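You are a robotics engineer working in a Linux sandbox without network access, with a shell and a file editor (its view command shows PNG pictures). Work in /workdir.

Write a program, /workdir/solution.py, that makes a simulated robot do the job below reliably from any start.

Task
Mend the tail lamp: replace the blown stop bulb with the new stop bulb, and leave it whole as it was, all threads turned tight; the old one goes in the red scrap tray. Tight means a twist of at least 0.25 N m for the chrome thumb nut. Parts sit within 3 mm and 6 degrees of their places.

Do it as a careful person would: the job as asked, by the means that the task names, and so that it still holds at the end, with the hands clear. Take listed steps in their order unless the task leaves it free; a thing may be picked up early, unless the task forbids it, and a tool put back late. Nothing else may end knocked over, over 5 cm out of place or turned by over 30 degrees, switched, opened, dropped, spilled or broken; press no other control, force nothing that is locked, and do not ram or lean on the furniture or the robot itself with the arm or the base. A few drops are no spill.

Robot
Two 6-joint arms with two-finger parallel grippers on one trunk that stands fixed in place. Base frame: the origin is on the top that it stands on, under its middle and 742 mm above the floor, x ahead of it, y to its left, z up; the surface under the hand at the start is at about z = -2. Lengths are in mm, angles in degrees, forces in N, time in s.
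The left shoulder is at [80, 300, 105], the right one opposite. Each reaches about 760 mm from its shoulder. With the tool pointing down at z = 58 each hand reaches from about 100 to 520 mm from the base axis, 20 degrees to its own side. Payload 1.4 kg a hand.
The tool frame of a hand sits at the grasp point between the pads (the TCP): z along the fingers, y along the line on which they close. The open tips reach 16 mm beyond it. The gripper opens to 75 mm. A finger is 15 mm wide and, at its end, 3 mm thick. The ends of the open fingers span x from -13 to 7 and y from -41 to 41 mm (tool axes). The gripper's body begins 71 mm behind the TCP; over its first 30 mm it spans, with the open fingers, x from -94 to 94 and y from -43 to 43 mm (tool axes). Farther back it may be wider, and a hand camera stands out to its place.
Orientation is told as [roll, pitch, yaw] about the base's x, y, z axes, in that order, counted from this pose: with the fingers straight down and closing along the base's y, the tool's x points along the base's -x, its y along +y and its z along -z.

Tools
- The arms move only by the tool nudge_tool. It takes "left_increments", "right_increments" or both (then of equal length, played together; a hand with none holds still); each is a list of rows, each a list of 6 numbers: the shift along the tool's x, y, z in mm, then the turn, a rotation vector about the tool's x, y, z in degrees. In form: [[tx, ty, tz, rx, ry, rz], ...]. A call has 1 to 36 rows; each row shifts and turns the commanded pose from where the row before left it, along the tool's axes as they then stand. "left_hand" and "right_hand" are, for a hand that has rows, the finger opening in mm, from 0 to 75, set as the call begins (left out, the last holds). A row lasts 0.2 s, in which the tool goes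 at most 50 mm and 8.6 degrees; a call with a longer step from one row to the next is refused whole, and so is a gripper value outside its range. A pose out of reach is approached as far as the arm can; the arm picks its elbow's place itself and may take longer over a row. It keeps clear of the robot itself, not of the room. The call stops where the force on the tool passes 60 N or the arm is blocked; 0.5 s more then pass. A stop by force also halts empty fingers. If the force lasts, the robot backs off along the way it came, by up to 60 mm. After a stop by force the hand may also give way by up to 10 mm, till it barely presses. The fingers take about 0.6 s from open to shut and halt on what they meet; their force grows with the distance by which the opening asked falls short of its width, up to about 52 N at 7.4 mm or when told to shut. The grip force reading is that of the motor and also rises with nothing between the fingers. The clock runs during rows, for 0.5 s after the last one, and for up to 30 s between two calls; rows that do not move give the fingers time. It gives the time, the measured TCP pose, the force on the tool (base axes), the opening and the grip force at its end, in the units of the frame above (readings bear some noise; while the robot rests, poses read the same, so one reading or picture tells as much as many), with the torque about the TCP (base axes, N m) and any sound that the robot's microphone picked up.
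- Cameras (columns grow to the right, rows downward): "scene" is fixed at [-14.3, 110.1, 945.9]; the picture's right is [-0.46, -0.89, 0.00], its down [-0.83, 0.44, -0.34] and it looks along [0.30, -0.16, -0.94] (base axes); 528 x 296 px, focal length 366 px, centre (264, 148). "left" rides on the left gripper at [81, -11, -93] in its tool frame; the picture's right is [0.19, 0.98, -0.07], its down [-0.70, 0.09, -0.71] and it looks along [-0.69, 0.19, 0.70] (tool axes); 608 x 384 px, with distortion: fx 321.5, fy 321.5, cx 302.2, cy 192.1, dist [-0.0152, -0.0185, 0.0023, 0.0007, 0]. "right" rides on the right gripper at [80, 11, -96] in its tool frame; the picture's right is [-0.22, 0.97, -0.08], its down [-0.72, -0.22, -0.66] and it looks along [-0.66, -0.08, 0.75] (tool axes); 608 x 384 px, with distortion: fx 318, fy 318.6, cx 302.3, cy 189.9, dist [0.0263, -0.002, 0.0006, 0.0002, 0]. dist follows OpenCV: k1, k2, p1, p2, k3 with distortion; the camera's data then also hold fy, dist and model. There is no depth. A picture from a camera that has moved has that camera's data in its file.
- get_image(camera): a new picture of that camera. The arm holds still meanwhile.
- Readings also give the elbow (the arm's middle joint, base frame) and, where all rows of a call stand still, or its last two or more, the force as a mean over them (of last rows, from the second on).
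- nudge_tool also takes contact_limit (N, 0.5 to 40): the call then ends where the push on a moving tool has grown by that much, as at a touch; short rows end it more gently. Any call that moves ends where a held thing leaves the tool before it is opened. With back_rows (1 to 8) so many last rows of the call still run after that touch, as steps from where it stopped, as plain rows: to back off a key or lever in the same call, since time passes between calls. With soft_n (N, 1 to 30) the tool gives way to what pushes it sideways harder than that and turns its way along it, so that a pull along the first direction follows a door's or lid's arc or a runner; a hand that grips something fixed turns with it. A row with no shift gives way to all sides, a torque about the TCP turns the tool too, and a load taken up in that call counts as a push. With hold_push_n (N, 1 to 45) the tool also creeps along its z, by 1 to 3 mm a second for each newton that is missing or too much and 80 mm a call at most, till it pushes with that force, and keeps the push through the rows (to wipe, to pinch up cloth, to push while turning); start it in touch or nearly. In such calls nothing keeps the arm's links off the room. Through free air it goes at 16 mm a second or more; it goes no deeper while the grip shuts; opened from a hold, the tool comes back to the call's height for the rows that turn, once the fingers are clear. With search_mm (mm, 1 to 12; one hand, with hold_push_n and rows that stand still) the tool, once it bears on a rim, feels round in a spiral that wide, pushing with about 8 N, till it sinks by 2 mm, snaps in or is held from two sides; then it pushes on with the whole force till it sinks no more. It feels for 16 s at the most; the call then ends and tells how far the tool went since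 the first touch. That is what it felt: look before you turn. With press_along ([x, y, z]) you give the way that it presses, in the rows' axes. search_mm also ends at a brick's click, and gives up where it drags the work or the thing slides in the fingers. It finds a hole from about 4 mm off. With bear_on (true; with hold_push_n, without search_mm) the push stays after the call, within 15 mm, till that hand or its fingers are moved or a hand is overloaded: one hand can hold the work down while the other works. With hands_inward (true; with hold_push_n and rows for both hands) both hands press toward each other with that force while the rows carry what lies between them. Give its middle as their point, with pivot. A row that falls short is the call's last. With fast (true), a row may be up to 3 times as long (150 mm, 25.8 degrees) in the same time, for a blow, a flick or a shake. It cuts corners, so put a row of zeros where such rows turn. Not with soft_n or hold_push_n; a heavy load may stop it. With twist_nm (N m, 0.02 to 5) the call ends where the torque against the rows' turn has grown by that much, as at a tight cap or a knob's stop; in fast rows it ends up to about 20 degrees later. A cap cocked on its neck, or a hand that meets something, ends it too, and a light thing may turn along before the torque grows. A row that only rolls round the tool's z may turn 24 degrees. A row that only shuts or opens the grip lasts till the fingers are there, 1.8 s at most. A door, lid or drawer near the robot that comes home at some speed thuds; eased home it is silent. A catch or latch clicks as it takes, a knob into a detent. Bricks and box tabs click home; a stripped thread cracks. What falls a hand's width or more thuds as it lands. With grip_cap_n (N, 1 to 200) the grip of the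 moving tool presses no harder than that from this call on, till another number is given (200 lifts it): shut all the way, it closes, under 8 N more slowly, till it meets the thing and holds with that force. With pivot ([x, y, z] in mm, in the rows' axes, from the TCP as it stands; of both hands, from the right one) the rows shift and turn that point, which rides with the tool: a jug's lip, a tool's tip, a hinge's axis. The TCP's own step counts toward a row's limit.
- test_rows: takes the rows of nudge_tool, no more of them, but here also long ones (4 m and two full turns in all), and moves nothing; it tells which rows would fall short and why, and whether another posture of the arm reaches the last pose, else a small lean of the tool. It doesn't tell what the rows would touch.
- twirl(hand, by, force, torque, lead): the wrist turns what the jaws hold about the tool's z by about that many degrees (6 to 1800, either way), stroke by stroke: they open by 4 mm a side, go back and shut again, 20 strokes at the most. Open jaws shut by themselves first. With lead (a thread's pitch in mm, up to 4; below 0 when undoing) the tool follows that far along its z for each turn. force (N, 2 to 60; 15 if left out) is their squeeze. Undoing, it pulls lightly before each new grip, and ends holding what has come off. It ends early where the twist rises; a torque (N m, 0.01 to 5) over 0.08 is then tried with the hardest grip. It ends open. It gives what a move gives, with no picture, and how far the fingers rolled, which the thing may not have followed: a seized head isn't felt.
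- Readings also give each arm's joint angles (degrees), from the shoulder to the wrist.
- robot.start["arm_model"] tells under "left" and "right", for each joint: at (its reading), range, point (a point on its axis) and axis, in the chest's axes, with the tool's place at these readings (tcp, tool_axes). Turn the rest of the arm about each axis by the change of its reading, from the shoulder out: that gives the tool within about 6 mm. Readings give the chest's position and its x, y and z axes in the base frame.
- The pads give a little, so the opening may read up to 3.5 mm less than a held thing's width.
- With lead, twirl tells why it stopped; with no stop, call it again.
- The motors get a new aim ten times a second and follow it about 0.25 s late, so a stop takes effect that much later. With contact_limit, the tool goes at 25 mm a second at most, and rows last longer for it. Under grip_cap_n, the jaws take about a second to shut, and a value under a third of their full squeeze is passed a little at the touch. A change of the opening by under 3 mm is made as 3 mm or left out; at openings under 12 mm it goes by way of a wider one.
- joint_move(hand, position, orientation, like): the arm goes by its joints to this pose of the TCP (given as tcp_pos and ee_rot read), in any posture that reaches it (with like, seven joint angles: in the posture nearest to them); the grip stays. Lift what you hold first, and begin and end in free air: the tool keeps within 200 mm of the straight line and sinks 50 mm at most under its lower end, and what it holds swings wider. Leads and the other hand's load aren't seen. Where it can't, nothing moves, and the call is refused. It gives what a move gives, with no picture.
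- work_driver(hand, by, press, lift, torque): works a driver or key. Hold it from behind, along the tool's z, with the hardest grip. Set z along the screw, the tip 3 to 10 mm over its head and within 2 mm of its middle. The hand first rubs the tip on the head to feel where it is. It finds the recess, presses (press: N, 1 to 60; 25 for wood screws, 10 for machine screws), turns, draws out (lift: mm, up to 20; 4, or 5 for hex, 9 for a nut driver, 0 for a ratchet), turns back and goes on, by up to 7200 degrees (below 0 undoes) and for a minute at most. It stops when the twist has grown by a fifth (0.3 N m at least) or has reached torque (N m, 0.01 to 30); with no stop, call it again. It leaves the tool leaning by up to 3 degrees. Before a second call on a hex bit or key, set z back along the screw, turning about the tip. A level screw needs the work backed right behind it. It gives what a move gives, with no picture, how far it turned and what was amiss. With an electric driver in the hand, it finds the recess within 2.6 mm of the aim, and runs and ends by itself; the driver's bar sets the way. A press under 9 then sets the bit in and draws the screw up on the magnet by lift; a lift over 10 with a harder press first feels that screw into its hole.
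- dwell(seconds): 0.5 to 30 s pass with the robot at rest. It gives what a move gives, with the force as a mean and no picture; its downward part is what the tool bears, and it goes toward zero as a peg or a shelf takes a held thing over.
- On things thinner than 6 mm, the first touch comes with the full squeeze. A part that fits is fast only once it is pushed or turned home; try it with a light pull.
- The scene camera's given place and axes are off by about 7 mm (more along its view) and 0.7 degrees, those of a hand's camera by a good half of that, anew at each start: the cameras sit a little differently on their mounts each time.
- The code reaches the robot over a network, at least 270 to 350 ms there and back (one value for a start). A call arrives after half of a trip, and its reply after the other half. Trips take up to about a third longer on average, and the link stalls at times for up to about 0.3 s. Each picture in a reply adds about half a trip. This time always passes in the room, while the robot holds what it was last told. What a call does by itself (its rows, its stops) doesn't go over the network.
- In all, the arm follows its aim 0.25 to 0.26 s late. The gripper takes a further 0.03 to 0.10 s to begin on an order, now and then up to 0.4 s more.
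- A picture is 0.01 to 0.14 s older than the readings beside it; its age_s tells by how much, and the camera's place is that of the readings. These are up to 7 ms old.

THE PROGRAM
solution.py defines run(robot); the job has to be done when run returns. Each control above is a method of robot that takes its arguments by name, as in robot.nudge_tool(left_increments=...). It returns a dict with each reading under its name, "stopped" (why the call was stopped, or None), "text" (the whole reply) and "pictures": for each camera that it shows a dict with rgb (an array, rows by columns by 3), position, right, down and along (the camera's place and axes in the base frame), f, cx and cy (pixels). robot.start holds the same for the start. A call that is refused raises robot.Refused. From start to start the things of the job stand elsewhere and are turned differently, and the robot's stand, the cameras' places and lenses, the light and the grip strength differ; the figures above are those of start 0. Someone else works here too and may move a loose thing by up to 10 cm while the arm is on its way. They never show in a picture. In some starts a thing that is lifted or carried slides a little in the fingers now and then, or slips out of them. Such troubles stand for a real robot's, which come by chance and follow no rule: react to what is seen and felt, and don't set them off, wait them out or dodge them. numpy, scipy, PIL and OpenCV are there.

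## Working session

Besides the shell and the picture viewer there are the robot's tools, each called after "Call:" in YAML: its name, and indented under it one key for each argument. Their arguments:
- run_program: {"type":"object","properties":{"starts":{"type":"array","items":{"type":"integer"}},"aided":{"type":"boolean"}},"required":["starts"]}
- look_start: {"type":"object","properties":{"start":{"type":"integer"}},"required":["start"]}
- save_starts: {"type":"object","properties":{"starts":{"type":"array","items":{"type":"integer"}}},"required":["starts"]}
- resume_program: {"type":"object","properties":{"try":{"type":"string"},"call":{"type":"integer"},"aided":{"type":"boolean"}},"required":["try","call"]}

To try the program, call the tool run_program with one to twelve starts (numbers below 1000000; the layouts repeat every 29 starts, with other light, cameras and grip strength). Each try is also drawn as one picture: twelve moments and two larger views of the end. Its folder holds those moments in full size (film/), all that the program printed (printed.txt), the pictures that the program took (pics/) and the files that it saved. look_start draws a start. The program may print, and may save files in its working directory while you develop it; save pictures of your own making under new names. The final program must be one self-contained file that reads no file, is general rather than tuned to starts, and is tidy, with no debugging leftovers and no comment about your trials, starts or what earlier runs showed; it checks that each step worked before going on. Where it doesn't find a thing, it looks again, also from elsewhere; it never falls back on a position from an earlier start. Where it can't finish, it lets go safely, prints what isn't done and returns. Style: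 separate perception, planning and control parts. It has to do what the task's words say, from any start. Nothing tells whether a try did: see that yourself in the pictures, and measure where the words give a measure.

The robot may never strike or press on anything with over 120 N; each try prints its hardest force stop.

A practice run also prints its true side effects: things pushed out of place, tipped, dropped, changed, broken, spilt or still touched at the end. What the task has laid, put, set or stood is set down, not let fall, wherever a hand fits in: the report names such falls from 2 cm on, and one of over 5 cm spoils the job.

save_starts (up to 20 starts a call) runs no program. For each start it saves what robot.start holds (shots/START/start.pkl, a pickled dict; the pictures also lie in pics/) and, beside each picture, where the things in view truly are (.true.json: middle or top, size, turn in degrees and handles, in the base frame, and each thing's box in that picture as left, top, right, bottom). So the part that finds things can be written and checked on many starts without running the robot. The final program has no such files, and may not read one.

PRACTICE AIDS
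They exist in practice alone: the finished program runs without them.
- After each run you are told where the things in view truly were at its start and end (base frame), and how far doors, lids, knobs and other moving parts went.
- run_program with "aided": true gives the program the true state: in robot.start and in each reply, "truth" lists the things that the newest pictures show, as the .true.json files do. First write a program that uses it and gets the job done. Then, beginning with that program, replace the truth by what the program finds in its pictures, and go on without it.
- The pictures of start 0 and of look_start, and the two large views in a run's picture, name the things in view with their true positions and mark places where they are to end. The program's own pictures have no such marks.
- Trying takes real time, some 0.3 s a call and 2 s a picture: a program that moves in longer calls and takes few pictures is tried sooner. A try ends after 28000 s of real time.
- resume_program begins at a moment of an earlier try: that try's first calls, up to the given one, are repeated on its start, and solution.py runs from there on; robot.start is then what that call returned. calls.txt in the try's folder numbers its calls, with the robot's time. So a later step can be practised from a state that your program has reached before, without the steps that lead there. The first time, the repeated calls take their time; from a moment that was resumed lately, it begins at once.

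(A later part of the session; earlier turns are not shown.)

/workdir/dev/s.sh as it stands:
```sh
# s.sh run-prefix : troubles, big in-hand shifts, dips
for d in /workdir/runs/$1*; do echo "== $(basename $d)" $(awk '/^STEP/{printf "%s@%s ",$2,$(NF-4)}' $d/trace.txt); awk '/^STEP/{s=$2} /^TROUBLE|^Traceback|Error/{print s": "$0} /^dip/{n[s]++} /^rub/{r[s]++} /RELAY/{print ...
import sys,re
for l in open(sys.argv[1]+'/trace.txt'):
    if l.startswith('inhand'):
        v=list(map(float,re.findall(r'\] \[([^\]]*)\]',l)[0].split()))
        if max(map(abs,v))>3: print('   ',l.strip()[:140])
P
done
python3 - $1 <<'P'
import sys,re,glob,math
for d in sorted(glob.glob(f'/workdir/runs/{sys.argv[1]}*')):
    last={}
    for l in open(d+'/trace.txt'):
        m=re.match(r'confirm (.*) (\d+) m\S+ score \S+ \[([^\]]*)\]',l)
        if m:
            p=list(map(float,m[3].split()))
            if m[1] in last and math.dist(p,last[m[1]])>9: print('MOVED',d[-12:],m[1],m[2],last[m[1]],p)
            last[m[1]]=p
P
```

Call:
run_program:
  starts: [139,140,141,142,143,144,162,164]
  aided: true

```text
start 139: the program ran to its end; ended at 1660 s after 536 calls; force stops 0; side effects: none; picture: runs/031_start139/film.png
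truly, at the start (base frame, mm): amber tail lens middle [283.0, 23.0, 61.0], turned -83.0 degrees; red tail lens middle [292.0, -55.0, 61.0], turned -83.0 degrees; chrome lamp surround middle [287.0, -16.0, 49.0], turned -83.0 degrees; new stop bulb middle [235.0, -359.0, 3.0], turned -100.0 degrees; chrome thumb nut middle [274.0, 98.0, 62.0], turned 172.0 degrees; chrome thumb nut middle [301.0, -129.0, 62.0], turned -163.0 degrees; red scrap tray inside top [175.0, 143.0, -3.0], turned -99.0 degrees; spares block middle [371.0, -347.0, 4.0], turned -71.0 degrees; tail lamp leaflet middle [525.0, 50.0, 125.0], turned -102.0 degrees; red scrap tray middle [175.0, 143.0, 6.0], turned -99.0 degrees; insulating tape roll middle [659.0, -431.0, 2.0], turned -60.0 degrees; bearing grease tub middle [493.0, 626.0, 33.0], turned -5.0 degrees
truly, at the end (base frame, mm): amber tail lens middle [283.0, 23.0, 61.0], turned -83.0 degrees; red tail lens middle [292.0, -55.0, 61.0], turned -83.0 degrees; chrome lamp surround middle [288.0, -15.0, 49.0], turned -83.0 degrees; chrome thumb nut middle [274.0, 98.0, 61.0], turned -56.0 degrees; chrome thumb nut middle [301.0, -129.0, 61.0], turned -75.0 degrees; blown stop bulb middle [170.0, 144.0, 8.0], turned 137.0 degrees; red scrap tray inside top [175.0, 143.0, -3.0], turned -99.0 degrees; spares block middle [371.0, -347.0, 4.0], turned -71.0 degrees; red scrap tray middle [175.0, 143.0, 6.0], turned -99.0 degrees; bearing grease tub middle [493.0, 626.0, 33.0], turned -5.0 degrees

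start 140: the program ran to its end; ended at 1912 s after 609 calls; force stops 0; side effects: none; picture: runs/031_start140/film.png
truly, at the start (base frame, mm): amber tail lens middle [275.0, 16.0, 63.0], turned -97.0 degrees; red tail lens middle [265.0, -65.0, 63.0], turned -97.0 degrees; chrome lamp surround middle [270.0, -25.0, 51.0], turned -97.0 degrees; new stop bulb middle [365.0, -37.0, 3.0], turned -157.0 degrees; chrome thumb nut middle [284.0, 92.0, 64.0], turned 178.0 degrees; chrome thumb nut middle [255.0, -141.0, 63.0], turned -97.0 degrees; red scrap tray inside top [355.0, 147.0, -3.0], turned 86.0 degrees; red scrap tray middle [355.0, 147.0, 6.0], turned 86.0 degrees; spares block middle [221.0, -362.0, 23.0], turned -128.0 degrees; tail lamp leaflet middle [543.0, -29.0, 134.0], turned -101.0 degrees; insulating tape roll middle [500.0, -573.0, 2.0], turned -95.0 degrees; bearing grease tub middle [671.0, 484.0, 36.0], turned -115.0 degrees; primer aerosol middle [565.0, -662.0, 85.0], turned -79.0 degrees
truly, at the end (base frame, mm): amber tail lens middle [275.0, 16.0, 63.0], turned -97.0 degrees; red tail lens middle [265.0, -65.0, 63.0], turned -97.0 degrees; chrome lamp surround middle [270.0, -24.0, 51.0], turned -97.0 degrees; chrome thumb nut middle [284.0, 92.0, 63.0], turned -107.0 degrees; chrome thumb nut middle [255.0, -141.0, 63.0], turned -48.0 degrees; blown stop bulb middle [364.0, 156.0, 8.0], turned 15.0 degrees; red scrap tray inside top [355.0, 147.0, -3.0], turned 86.0 degrees; spares block middle [221.0, -362.0, 23.0], turned -128.0 degrees; red scrap tray middle [355.0, 147.0, 6.0], turned 86.0 degrees; insulating tape roll middle [500.0, -573.0, 2.0], turned -95.0 degrees

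start 141: the program ran to its end; ended at 1966 s after 616 calls; force stops 0; side effects: none; picture: runs/031_start141/film.png
truly, at the start (base frame, mm): amber tail lens middle [308.0, 118.0, 66.0], turned -94.0 degrees; red tail lens middle [301.0, 36.0, 66.0], turned -94.0 degrees; chrome lamp surround middle [304.0, 77.0, 54.0], turned -94.0 degrees; new stop bulb middle [429.0, 68.0, 5.0], turned 16.0 degrees; chrome thumb nut middle [314.0, 197.0, 68.0], turned 176.0 degrees; chrome thumb nut middle [295.0, -42.0, 68.0], turned 91.0 degrees; red scrap tray inside top [403.0, 248.0, -2.0], turned 67.0 degrees; red scrap tray middle [403.0, 248.0, 7.0], turned 67.0 degrees; spares block middle [291.0, -191.0, 7.0], turned -60.0 degrees; insulating tape roll middle [557.0, -458.0, 4.0], turned -112.0 degrees; primer aerosol middle [543.0, -548.0, 91.0], turned -63.0 degrees; tail lamp leaflet middle [610.0, 63.0, 122.0], turned -94.0 degrees; bearing grease tub middle [643.0, 615.0, 37.0], turned -55.0 degrees
truly, at the end (base frame, mm): amber tail lens middle [308.0, 118.0, 66.0], turned -95.0 degrees; red tail lens middle [301.0, 36.0, 66.0], turned -95.0 degrees; chrome lamp surround middle [304.0, 77.0, 54.0], turned -94.0 degrees; chrome thumb nut middle [314.0, 197.0, 66.0], turned -57.0 degrees; chrome thumb nut middle [295.0, -42.0, 66.0], turned -132.0 degrees; blown stop bulb middle [407.0, 246.0, 10.0], turned 80.0 degrees; red scrap tray inside top [410.0, 247.0, -2.0], turned 67.0 degrees; spares block middle [291.0, -191.0, 7.0], turned -60.0 degrees; red scrap tray middle [410.0, 247.0, 7.0], turned 67.0 degrees; primer aerosol middle [543.0, -548.0, 91.0], turned -63.0 degrees; insulating tape roll middle [557.0, -458.0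, 4.0], turned -112.0 degrees

start 142: the program ran to its end; ended at 1761 s after 554 calls; force stops 0; side effects: none; picture: runs/031_start142/film.png
truly, at the start (base frame, mm): amber tail lens middle [266.0, -21.0, 65.0], turned -97.0 degrees; red tail lens middle [256.0, -102.0, 65.0], turned -97.0 degrees; chrome lamp surround middle [261.0, -61.0, 54.0], turned -97.0 degrees; new stop bulb middle [300.0, -264.0, 6.0], turned -2.0 degrees; chrome thumb nut middle [275.0, 56.0, 66.0], turned -10.0 degrees; chrome thumb nut middle [247.0, -178.0, 66.0], turned 11.0 degrees; red scrap tray inside top [316.0, 232.0, -1.0], turned -111.0 degrees; red scrap tray middle [316.0, 232.0, 9.0], turned -111.0 degrees; tail lamp leaflet middle [502.0, -188.0, 137.0], turned -107.0 degrees; insulating tape roll middle [500.0, -600.0, 5.0], turned -94.0 degrees
truly, at the end (base frame, mm): amber tail lens middle [266.0, -21.0, 65.0], turned -97.0 degrees; red tail lens middle [256.0, -102.0, 65.0], turned -97.0 degrees; chrome lamp surround middle [261.0, -61.0, 53.0], turned -97.0 degrees; chrome thumb nut middle [275.0, 56.0, 66.0], turned 78.0 degrees; chrome thumb nut middle [247.0, -178.0, 66.0], turned -166.0 degrees; blown stop bulb middle [317.0, 229.0, 10.0], turned -21.0 degrees; red scrap tray inside top [316.0, 232.0, -1.0], turned -111.0 degrees; spares block middle [174.0, -387.0, 7.0], turned -44.0 degrees; red scrap tray middle [316.0, 232.0, 9.0], turned -111.0 degrees; insulating tape roll middle [500.0, -600.0, 5.0], turned -94.0 degrees; tail lamp leaflet middle [502.0, -188.0, 137.0], turned -107.0 degrees

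start 143: the program did not end by itself; ended at 95 s after 36 calls; force stops 0; side effects: none; picture: runs/031_start143/film.png
truly, at the start (base frame, mm): amber tail lens middle [198.0, 186.0, 55.0], turned -80.0 degrees; red tail lens middle [211.0, 112.0, 55.0], turned -80.0 degrees; chrome lamp surround middle [204.0, 149.0, 44.0], turned -80.0 degrees; new stop bulb middle [249.0, -13.0, 0.0], turned 99.0 degrees; chrome thumb nut middle [185.0, 257.0, 56.0], turned -80.0 degrees; chrome thumb nut middle [223.0, 41.0, 56.0], turned -80.0 degrees; tail lamp leaflet middle [444.0, 105.0, 123.0], turned -77.0 degrees; red scrap tray middle [188.0, 465.0, 4.0], turned -84.0 degrees; spares block middle [298.0, -106.0, 1.0], turned -28.0 degrees; primer aerosol middle [632.0, -421.0, 91.0], turned -61.0 degrees; insulating tape roll middle [666.0, -295.0, 0.0], turned -43.0 degrees
truly, at the end (base frame, mm): amber tail lens middle [198.0, 186.0, 55.0], turned -80.0 degrees; red tail lens middle [211.0, 112.0, 55.0], turned -80.0 degrees; chrome lamp surround middle [204.0, 149.0, 44.0], turned -80.0 degrees; new stop bulb middle [249.0, -13.0, 0.0], turned 99.0 degrees; chrome thumb nut middle [185.0, 257.0, 56.0], turned -80.0 degrees; chrome thumb nut middle [223.0, 41.0, 56.0], turned -80.0 degrees; red scrap tray inside top [188.0, 465.0, -6.0], turned -84.0 degrees; red scrap tray middle [188.0, 465.0, 4.0], turned -84.0 degrees; tail lamp leaflet middle [444.0, 105.0, 123.0], turned -77.0 degrees; spares block middle [298.0, -106.0, 1.0], turned -28.0 degrees

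start 144: the program ran to its end; ended at 997 s after 262 calls; force stops 0; side effects: none; picture: runs/031_start144/film.png
truly, at the start (base frame, mm): amber tail lens middle [294.0, 100.0, 65.0], turned -134.0 degrees; red tail lens middle [238.0, 43.0, 65.0], turned -134.0 degrees; chrome lamp surround middle [266.0, 72.0, 54.0], turned -134.0 degrees; new stop bulb middle [88.0, 0.0, 7.0], turned 172.0 degrees; chrome thumb nut middle [347.0, 154.0, 66.0], turned 90.0 degrees; chrome thumb nut middle [186.0, -11.0, 66.0], turned 36.0 degrees; red scrap tray inside top [501.0, 284.0, 0.0], turned -144.0 degrees; red scrap tray middle [501.0, 284.0, 9.0], turned -144.0 degrees; tail lamp leaflet middle [412.0, -113.0, 125.0], turned -116.0 degrees; spares block middle [98.0, -141.0, 27.0], turned 83.0 degrees
truly, at the end (base frame, mm): amber tail lens middle [294.0, 100.0, 65.0], turned -134.0 degrees; red tail lens middle [267.0, 390.0, 16.0], turned -134.0 degrees; chrome lamp surround middle [277.0, 271.0, 1.0], turned 46.0 degrees; new stop bulb middle [88.0, 0.0, 7.0], turned 172.0 degrees; chrome thumb nut middle [397.0, 203.0, 4.0], turned -101.0 degrees; chrome thumb nut middle [203.0, -99.0, 4.0], turned 60.0 degrees; blown stop bulb middle [497.0, 278.0, 11.0], turned -92.0 degrees; red scrap tray inside top [505.0, 284.0, 0.0], turned -144.0 degrees; insulating tape roll middle [196.0, -504.0, 7.0], turned -111.0 degrees; primer aerosol middle [102.0, -633.0, 96.0], turned -147.0 degrees; spares block middle [98.0, -141.0, 27.0], turned 83.0 degrees; tail lamp leaflet middle [412.0, -122.0, 125.0], turned -114.0 degrees; red scrap tray middle [505.0, 284.0, 9.0], turned -144.0 degrees
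Not done: put in the new bulb, and what follows it (the new bulb can't be reached).

start 162: the simulator could not run this start; take another

start 164: the simulator could not run this start; take another
```

```bash
cd /workdir; sh dev/s.sh 031 | grep -v '^    inhand' | cut -c1-170
```

```text
== 031_start139 0@0 1@39 2@101 3@165 4@188 5@213 6@240 7@293 8@325 9@353 10@439 11@535
dips6=1/1 dips7=1/1 dips8=1/ dips9=1/ dips10=1/ 
== 031_start140 0@0 1@36 2@106 3@196 4@218 5@238 6@269 7@343 8@375 9@400 10@503 11@608
6: RELAY
dips6=1/1 dips7=1/1 dips8=1/ dips9=2/1 dips10=1/ 
== 031_start141 0@0 1@36 2@108 3@182 4@206 5@225 6@249 7@340 8@373 9@400 10@511 11@615
6: RELAY
dips6=3/3 dips7=1/ dips8=1/ dips9=1/ dips10=1/ 
== 031_start142 0@0 1@38 2@100 3@162 4@183 5@204 6@229 7@301 8@327 9@361 10@456 11@553
6: RELAY
dips6=1/ dips7=1/ dips8=1/1 dips9=1/ dips10=1/ 
== 031_start143 0@0

== 031_start144 0@0 1@38 2@110 3@181 4@203 5@226 6@251
6: TROUBLE 253 the new bulb can't be reached
6: TROUBLE 255 the new bulb can't be reached
6: TROUBLE 257 the new bulb can't be reached
6: TROUBLE 259 the new bulb can't be reached
6: TROUBLE 261 the new bulb can't be reached

== 031_start162 0@0

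== 031_start164 0@0

MOVED 031_start140 new bulb 294 [377.7, -46.2, 13.5] [201.3, -201.0, 13.7]
MOVED 031_start141 scrap tray 249 [407.8, 245.0, -0.6] [417.3, 246.4, -0.5]
MOVED 031_start141 new bulb 274 [430.8, 54.3, 12.9] [418.4, -164.8, 13.9]
MOVED 031_start141 nut at the amber end 514 [291.5, 271.7, 1.1] [324.1, 316.1, -0.4]
MOVED 031_start142 new bulb 253 [303.8, -272.9, 12.3] [229.7, -250.0, 13.8]
```

```bash
cd /workdir; for s in 143 162 164; do echo == $s; ls -la --time-style=+%T runs/031_start$s | tail -n +4 | awk '{print $5,$6,$7}' | paste -s; tail -5 runs/031_start$s/trace.txt | cut -c1-200; cat runs/031_start$s/printed.txt; done; for s in 139 140 141 142 144; do ls -l --time-style=+%T runs/031_start$s/{step1.pkl,trace.txt} | awk '{print $6,$7}' | paste -s; grep '^STEP' runs/031_start$s/trace.txt | awk '{printf "%s ",$NF}'; echo; done; free -m; dmesg 2>/dev/null | tail -3; ps aux --sort=-rss | head -4 | cut -c1-150
```

```text
== 143
727 00:00:00 calls.txt	4096 07:26:22 film	1401549 00:00:00 film.png	5471608 07:09:43 log.pkl	4096 07:26:17 pics	0 07:07:29 printed.txt	128542 07:07:29 solution.py	3873 07:09:36 trace.txt
sight 34 left m0.69/407 play [-0.23  0.03 -0.08  0.02  0.12  0.05] size 248.5 z 6.1
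leads scrap tray [[199.0, 474.0], [674.0, -307.0], [319.0, -86.0]] 6.4
  #35 nudge left=8 left_hand=75.0 t=94.2 [169.5 384.1 132.9] [-3.8 -7.6 86.9] [-1.7  0.8 -1.8] w 74.8 0.1 
  #36 get_i camera=left 
sight 36 left m0.00/0 play [0. 0. 0. 0. 0. 0.] size 248.5 z 6.1
== 162
4096 07:27:29 .link	5636220 07:28:00 log.pkl	4096 07:27:28 pics	0 07:08:01 printed.txt	128542 07:08:01 solution.py	4088 07:28:00 trace.txt
  #35 nudge left=16 left_hand=75.0 t=115.2 [219.1 267.5 179.3] [   9.9   -1.5 -101.6] [-0.1 -0.5  1.2] w 75.0 0.0 
  #36 nudge left=4 left_hand=75.0 t=117.1 [215.1 269.6 114.3] [   4.7   -1.1 -101.6] [-0.3 -1.1  1.4] w 75.0 0.0 
  #37 get_i camera=left 
sight 37 left m0.66/214 play [-0.14 -0.02 -0.04 -0.   -0.   -0.02] size 264.8 z 4.9
confirm scrap tray 37 m0.72 score 0.85 [201.  180.7  -0.9] tilt 1.2 yaw 81.4 
== 164
4096 07:27:20 .link	5624575 07:27:51 log.pkl	4096 07:27:20 pics	0 07:08:00 printed.txt	128542 07:08:00 solution.py	3774 07:27:51 trace.txt
leads scrap tray [[341.0, 106.0], [326.0, 58.0]] 7.8
  #33 nudge left=8 left_hand=75.0 t=108.3 [307.4 138.2 110. ] [ -1.5  -6.2 -29. ] [ 2.1 -1.7  0.9] w 75.1 0.0 
  #34 get_i camera=left 
sight 34 left m0.73/320 play [ 0.16  0.12 -0.77 -0.07  0.07 -0.14] size 258.1 z 4.0
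confirm scrap tray 34 m0.62 score 0.78 [340.4 112.3   0.5] tilt 0.8 yaw 78.6 
07:34:10 runs/031_start139/step1.pkl	07:58:31 runs/031_start139/trace.txt
1 179 189 199 210 217 247 259 269 283 296 311 
07:34:33 runs/031_start140/step1.pkl	08:02:18 runs/031_start140/trace.txt
1 176 187 199 209 214 239 263 271 281 296 312 
07:28:21 runs/031_start141/step1.pkl	08:02:51 runs/031_start141/trace.txt
2 137 187 196 208 217 238 271 281 296 317 338 
07:28:17 runs/031_start142/step1.pkl	08:00:00 runs/031_start142/trace.txt
2 139 189 201 214 224 248 274 283 294 307 320 
07:34:10 runs/031_start144/step1.pkl	07:49:11 runs/031_start144/trace.txt
2 186 198 211 225 233 255 
               total        used        free      shared  buff/cache   available
Mem:            3984         349        3414          13         447        3635
Swap:              0           0           0
USER       PID %CPU %MEM    VSZ   RSS TTY      STAT START   TIME COMMAND
root         1  0.3  0.3  66500 14004 ?        S<Ll Jan04   3:09 /process_api --firecracker-init --addr 0.0.0.0:2024 --max-ws-buffer-size 32768 --bloc
agent     6286  0.0  0.1   7112  4232 ?        R    08:04   0:00 ps aux --sort=-rss
```

```bash
cd /workdir; head -30 src/10_geometry.py; cat src/20_shape.py
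```

```text
import contextlib
import functools
import itertools
from collections import namedtuple

import cv2
import numpy as np
from scipy import ndimage
from scipy.spatial import ConvexHull
from scipy.spatial.transform import Rotation


# ======================================================================
# Geometry: poses are 4 x 4 matrices, lengths in mm, angles in degrees
# ======================================================================

X, Y, Z = np.eye(3)


def pose(axes=np.eye(3), origin=(0, 0, 0)):
    result = np.eye(4)
    result[:3, :3] = axes
    result[:3, 3] = origin
    return result


def shift(x=0.0, y=0.0, z=0.0):
    return pose(origin=(x, y, z))


# ======================================================================
# Perception: shapes, and how they are fitted to the edges in a picture
# ======================================================================

class Shape:
    """Convex solids and drawn lines; tells which edges are seen from where.

    Each edge holds its two ends and the normals of the faces beside it.
    """

    def __init__(self, edges=np.zeros((0, 4, 3)), sharp=np.zeros(0, bool), solids=()):
        self.edges, self.sharp, self.solids = edges, sharp, list(solids)

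    @classmethod
    def solid(cls, *corners, crease=50):
        points = np.vstack(corners).astype(float)
        hull = ConvexHull(points)
        normals = hull.equations[:, :3]
        edges = np.array([[*points[np.delete(hull.simplices[i], k)], normals[i], normals[j]]
                          for i, beside in enumerate(hull.neighbors) for k, j in enumerate(beside)
                          if j > i and normals[i] @ normals[j] < 0.99999])
        sharp = (edges[:, 2] * edges[:, 3]).sum(1) < np.cos(np.radians(crease))
        return cls(edges, sharp, [np.unique(hull.equations.round(5), axis=0)])

    @classmethod
    def line(cls, points, facing=Z, closed=True):
        points = np.asarray(points, float)
        pairs = zip(points, np.roll(points, -1, axis=0)) if closed else zip(points, points[1:])
        edges = np.array([[a, b, facing, facing] for a, b in pairs])
        return cls(edges, np.ones(len(edges), bool))

    def __add__(self, other):
        return Shape(np.vstack([self.edges, other.edges]), np.r_[self.sharp, other.sharp],
                     self.solids + other.solids)

    def blank(self):
        """The same bulk, hiding what is behind it, without edges of its own."""
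        return Shape(solids=self.solids)

    def at(self, place):
        edges = self.edges @ place[:3, :3].T
        edges[:, :2] += place[:3, 3]
        return Shape(edges, self.sharp, [planes @ inverse(place) for planes in self.solids])

    def sized(self, factor):
        return Shape(self.edges * [[factor], [factor], [1], [1]], self.sharp,
                     [planes * [1, 1, 1, factor] for planes in self.solids])

    def hides(self, points, eye, slack=0.15):
        hidden = np.zeros(len(points), bool)
        for planes in self.solids:
            start = points @ planes[:, :3].T + planes[:, 3] + slack
            slope = planes[:, :3] @ eye + planes[:, 3] + slack - start
            crossing = -start / np.where(np.abs(slope) < 1e-9, 1e-9, slope)
            enter = np.where(slope <= -1e-9, crossing, 0).max(1).clip(0, None)
            leave = np.where(slope > -1e-9, crossing, 1).min(1).clip(None, 1)
            hidden |= enter < leave
        return hidden

    def contour(self, eye):
        """The ends of the edges that show as outline or crease, hidden or not."""
        front = ((eye - self.edges[:, :1]) * self.edges[:, 2:]).sum(2) > 0
        return self.edges[(front[:, 0] != front[:, 1]) | (front.all(1) & self.sharp), :2]

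    def outline(self, eye, spacing=0.011):
        """Visible points on the contour, about spacing radians apart, and their tangents."""
        ends = self.contour(eye)
        rays = unit(ends - eye)
        spans = np.linalg.norm(rays[:, 0] - rays[:, 1], axis=1)
        marks = np.arange(spacing / 2, spans.sum(), spacing)
        total = np.cumsum(spans)
        index = np.minimum(np.searchsorted(total, marks), len(spans) - 1)
        along = ends[index, 1] - ends[index, 0]
        points = ends[index, 1] - along * ((total[index] - marks) / spans[index])[:, None]
        seen = ~self.hides(points, eye)
        return points[seen], unit(along[seen])


class Picture:
    """One camera picture: its optics, its colours and its edges."""

    DIRECTIONS = 12

    def __init__(self, data):
        self.rgb = np.ascontiguousarray(data["rgb"]).astype(np.float32)
        self.size = np.array(self.rgb.shape[1::-1])
        self.focal = np.array([data["f"], data.get("fy", data["f"])], float)
        self.centre = np.array([data["cx"], data["cy"]], float) - 0.5
        self.dist = np.array(data.get("dist", np.zeros(5)), float)
        u, _, vt = np.linalg.svd(np.array([data["right"], data["down"], data["along"]]).T)
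        self.stated = pose(u @ vt, data["position"])
        self.tone = cv2.GaussianBlur(np.log(self.rgb + 30), (0, 0), 0.7)
        self.slopes = [cv2.Scharr(self.tone, -1, *order, scale=1 / 32) for order in ((1, 0), (0, 1))]
        self.grain = float(min(np.median(np.linalg.norm(s, axis=2)) for s in self.slopes))
        self._nearness = None

    def project(self, points):
        """Pixels of points given in the camera's axes."""
        flat = (points[..., :2] / np.maximum(points[..., 2:], 1)).clip(-1.6, 1.6)
        x, y = flat[..., 0], flat[..., 1]
        k1, k2, p1, p2, k3 = self.dist
        r2 = np.minimum(x * x + y * y, 2.6)
        gain = 1 + r2 * (k1 + r2 * (k2 + r2 * k3))
        bent = np.stack([x * gain + 2 * p1 * x * y + p2 * (r2 + 2 * x * x),
                         y * gain + 2 * p2 * x * y + p1 * (r2 + 2 * y * y)], -1)
        return bent * self.focal + self.centre

    def rays(self, pixels):
        """Unit rays, in the camera's axes, through pixels."""
        bent = (np.asarray(pixels, float).reshape(-1, 1, 2) - self.centre) / self.focal
        flat = cv2.undistortPoints(bent, np.eye(3), self.dist)[:, 0]
        return unit(np.c_[flat, np.ones(len(flat))])

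    def shows(self, points, border=3):
        pixels = self.project(points)
        return ((pixels > border) & (pixels < self.size - 1 - border)).all(-1) & (points[..., 2] > 15)

    @staticmethod
    def sample(image, pixels):
        grid = np.atleast_3d(pixels.T).T if pixels.ndim < 3 else pixels
        values = cv2.remap(image, np.ascontiguousarray(grid, np.float32), None, cv2.INTER_LINEAR,
                           borderMode=cv2.BORDER_REPLICATE)
        return values.reshape(pixels.shape[:-1] + image.shape[2:])

    def clarity(self, strength):
        """From 0 for an edge lost in the grain to 1 for a plain one."""
        excess = np.maximum(strength - 1.3 * self.grain, 0)
        return excess / (excess + self.grain + 0.006)

    def nearness(self):
        """For a wide and a narrow reach and each direction: how near a clear edge is."""
        if self._nearness is None:
            wide, narrow = [], []
            dx, dy = np.meshgrid(np.arange(-4, 5), np.arange(-4, 5))
            for a in np.arange(self.DIRECTIONS) * np.pi / self.DIRECTIONS:
                c, s = float(np.cos(a)), float(np.sin(a))
                kernel = np.exp(-(dx * c + dy * s) ** 2 / 0.5 - (dy * c - dx * s) ** 2 / 7).astype(np.float32)
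                gx, gy = (cv2.filter2D(slope, -1, kernel / kernel.sum()) for slope in self.slopes)
                across = np.sqrt(np.square(gx * c + gy * s) @ np.ones(3, np.float32))
                along = np.sqrt(np.square(gy * c - gx * s) @ np.ones(3, np.float32))
                beside = [cv2.warpAffine(across, np.float32([[1, 0, k * c], [0, 1, k * s]]), tuple(self.size))
                          for k in (-1, 1)]
                near = self.clarity(across) * ((across >= np.maximum(*beside)) & (across > 2.2 * along))
                narrow.append(cv2.GaussianBlur(cv2.dilate(near, np.ones((3, 3))), (0, 0), 0.9))
                for _ in range(6):
                    near = np.maximum(near, 0.8 * cv2.dilate(near, np.ones((3, 3))))
                wide.append(near)
            self._nearness = np.array([wide, narrow], np.float16)
        return self._nearness

    def edges_across(self, pixels, normals, reach):
        """Offset along each normal to the likeliest edge within reach, and its clarity."""
        steps = np.arange(-reach - 0.5, reach + 0.75, 0.5)
        tangents = normals @ [[0, 1], [-1, 0]]
        line = pixels[:, None] + steps[:, None] * normals[:, None]
        gx, gy = (sum(self.sample(slope, line + k * tangents[:, None]) for k in (-1.4, 0, 1.4)) / 3
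                  for slope in self.slopes)
        across, along = (np.linalg.norm(gx * v[:, 0, None, None] + gy * v[:, 1, None, None], axis=2)
                         for v in (normals, tangents))
        across = cv2.GaussianBlur(across, (3, 1), 0)
        before, here, after = across[:, :-2], across[:, 1:-1], across[:, 2:]
        clarity = self.clarity(here) * ((here > before) & (here >= after) & (here > 1.5 * along[:, 1:-1]))
        offsets = steps[1:-1] + (0.25 * (after - before) / np.maximum(2 * here - before - after, 1e-9)).clip(-1, 1)
        best = np.arange(len(pixels)), (clarity * np.exp(-(offsets / reach) ** 2)).argmax(1)
        return offsets[best], clarity[best]


class Trace:
    """A shape's visible outline in a picture, and how it moves with the shape's pose."""

    def __init__(self, picture, shape, place, screen):
        points, tangents = shape.outline(inverse(place)[:3, 3])
        seen = apply(place, points)
        keep = picture.shows(seen) & ~screen.hides(seen, np.zeros(3))
        self.points, tangents, seen = points[keep], tangents[keep], seen[keep]
        self.pixels = picture.project(seen)
        by_axis = np.stack([picture.project(seen + 0.01 * axis) - self.pixels for axis in place[:3, :3].T], 2) * 100
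        self.normals = unit(np.einsum("nij,nj->ni", by_axis, tangents)) @ [[0, 1], [-1, 0]]
        self.motion = np.concatenate([by_axis, np.radians(np.cross(self.points[:, None], by_axis))], 2)


class Fit:
    """The pose of a shape in the camera's axes that lays its outline on the picture's edges.

    The pose is guess @ from_step(spread @ u), where u has unit variance beforehand.
    screen is what else, in the camera's axes, may hide the shape.
    """

    EDGE_SIGMA = 0.8

    def __init__(self, picture, shape, guess, spread, screen=Shape(), tries=4):
        self.picture, self.shape, self.guess, self.spread, self.screen = picture, shape, guess, spread, screen
        self.place, self.merit, self.match, self.count = guess, -1.0, 0.0, 0
        self.information = np.zeros((6, 6))
        for seed in self._seeds(tries):
            self._refine(seed)

    @property
    def sure(self):
        return self.merit > 0.37

    @property
    def evidence(self):
        """How much of the picture it explains beyond chance."""
        return (self.merit - 0.2) * (self.count + 10)

    @property
    def doubt(self):
        """The spread that is left."""
        normal = self.spread.T @ self.information @ self.spread + np.eye(self.spread.shape[1])
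        return self.spread @ np.linalg.cholesky(np.linalg.inv(normal))

    def _seeds(self, tries):
        """Rough poses from a random search that narrows round by round."""
        trace = Trace(self.picture, self.shape, self.guess, self.screen)
        count = len(trace.pixels)
        if count < 8:
            return []
        seeds = [np.zeros(self.spread.shape[1])]
        some = slice(None, None, 1 + count // 220)
        pixels, motion = trace.pixels[some], trace.motion[some] @ self.spread
        metric = np.einsum("nij,nik->jk", motion, motion) / len(pixels)
        if np.trace(metric) < 1.5 ** 2 or not tries:
            return seeds
        angles = np.arctan2(trace.normals[some, 1], trace.normals[some, 0])
        direction = np.round(angles * Picture.DIRECTIONS / np.pi).astype(int) % Picture.DIRECTIONS
        rng = np.random.default_rng(0)
        best = np.array(seeds)
        for level, reach, keep in ((0, 1e3, 60), (0, 4, 40), (0, 2.5, 30), (1, 1.5, 16), (1, 0.8, tries)):
            scatter = np.linalg.cholesky(np.linalg.inv(metric / reach ** 2 + np.eye(len(metric)) / 1.5))
            trials = np.vstack([best, np.repeat(best, 4000 // len(best), axis=0)])
            trials[len(best):] += rng.normal(size=trials[len(best):].shape) @ scatter.T
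            moved = pixels + (trials @ motion.reshape(-1, len(metric)).T).reshape(len(trials), -1, 2)
            moved = (moved + 0.5).astype(int).clip(0, self.picture.size - 1)
            scores = self.picture.nearness()[level][direction, moved[..., 1], moved[..., 0]].mean(1, dtype=float)
            scores -= 0.003 * (trials ** 2).sum(1)
            best = []
            while len(best) < keep and scores.max() > -np.inf:
                best.append(trials[scores.argmax()])
                apart = trials - best[-1]
                scores[((apart @ metric) * apart).sum(1) < 2.0 ** 2] = -np.inf
            best = np.array(best)
        return seeds + list(best)

    def _refine(self, u):
        for reach in (3.5, 3, 2.5, 2, 2, 1.5, 1.5, 1.5):
            trace = Trace(self.picture, self.shape, self.guess @ from_step(self.spread @ u), self.screen)
            if len(trace.pixels) < 8:
                return
            offsets, clarity = self.picture.edges_across(trace.pixels, trace.normals, reach)
            weights = clarity ** 2 / (1 + (offsets / (0.4 * reach)) ** 2) / self.EDGE_SIGMA ** 2
            rows = np.einsum("ni,nij->nj", trace.normals, trace.motion)
            information = rows.T @ (rows * weights[:, None])
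            u = u + np.linalg.solve(self.spread.T @ information @ self.spread + np.eye(len(u)),
                                    self.spread.T @ rows.T @ (weights * offsets) - u)
        support = clarity * np.exp(-(offsets / 1.2) ** 2)
        merit = support.sum() / (len(support) + 10) - 0.002 * u @ u
        if merit > self.merit:
            self.place, self.information = self.guess @ from_step(self.spread @ u), information
            self.merit, self.match, self.count = merit, support.mean(), len(support)


def ring(radius, z=0.0, x=0.0, y=0.0, corners=24, phase=0.0):
    a = np.radians(phase) + np.arange(corners) * 2 * np.pi / corners
    return np.c_[x + radius * np.cos(a), y + radius * np.sin(a), np.full(corners, z)]


def oblong(half_x, half_y, z=0.0, radius=0.0):
    """A level rectangle round the z axis, its corners rounded with that radius."""
    arc = np.radians(np.linspace(0, 90, 6 if radius else 1))
    return np.array([[sx * (half_x - radius) + radius * np.cos(a + k * np.pi / 2),
                      sy * (half_y - radius) + radius * np.sin(a + k * np.pi / 2), z]
                     for k, (sx, sy) in enumerate([(1, 1), (-1, 1), (-1, -1), (1, -1)]) for a in arc])


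def block(half_x, half_y, low, high, radius=0.0):
    return Shape.solid(oblong(half_x, half_y, low, radius), oblong(half_x, half_y, high, radius))


def lathed(*profile, **options):
    """A convex solid of revolution through the (radius, z) pairs."""
    return Shape.solid(*(ring(radius, z) for radius, z in profile), **options)


def rod(a, b, radius):
    """The bulk round the line from a to b."""
    normals = unit(np.delete(lattice(*[(-1, 0, 1)] * 3), 13, axis=0))
    return Shape(solids=[np.c_[normals, -np.maximum(normals @ a, normals @ b) - radius]])
```

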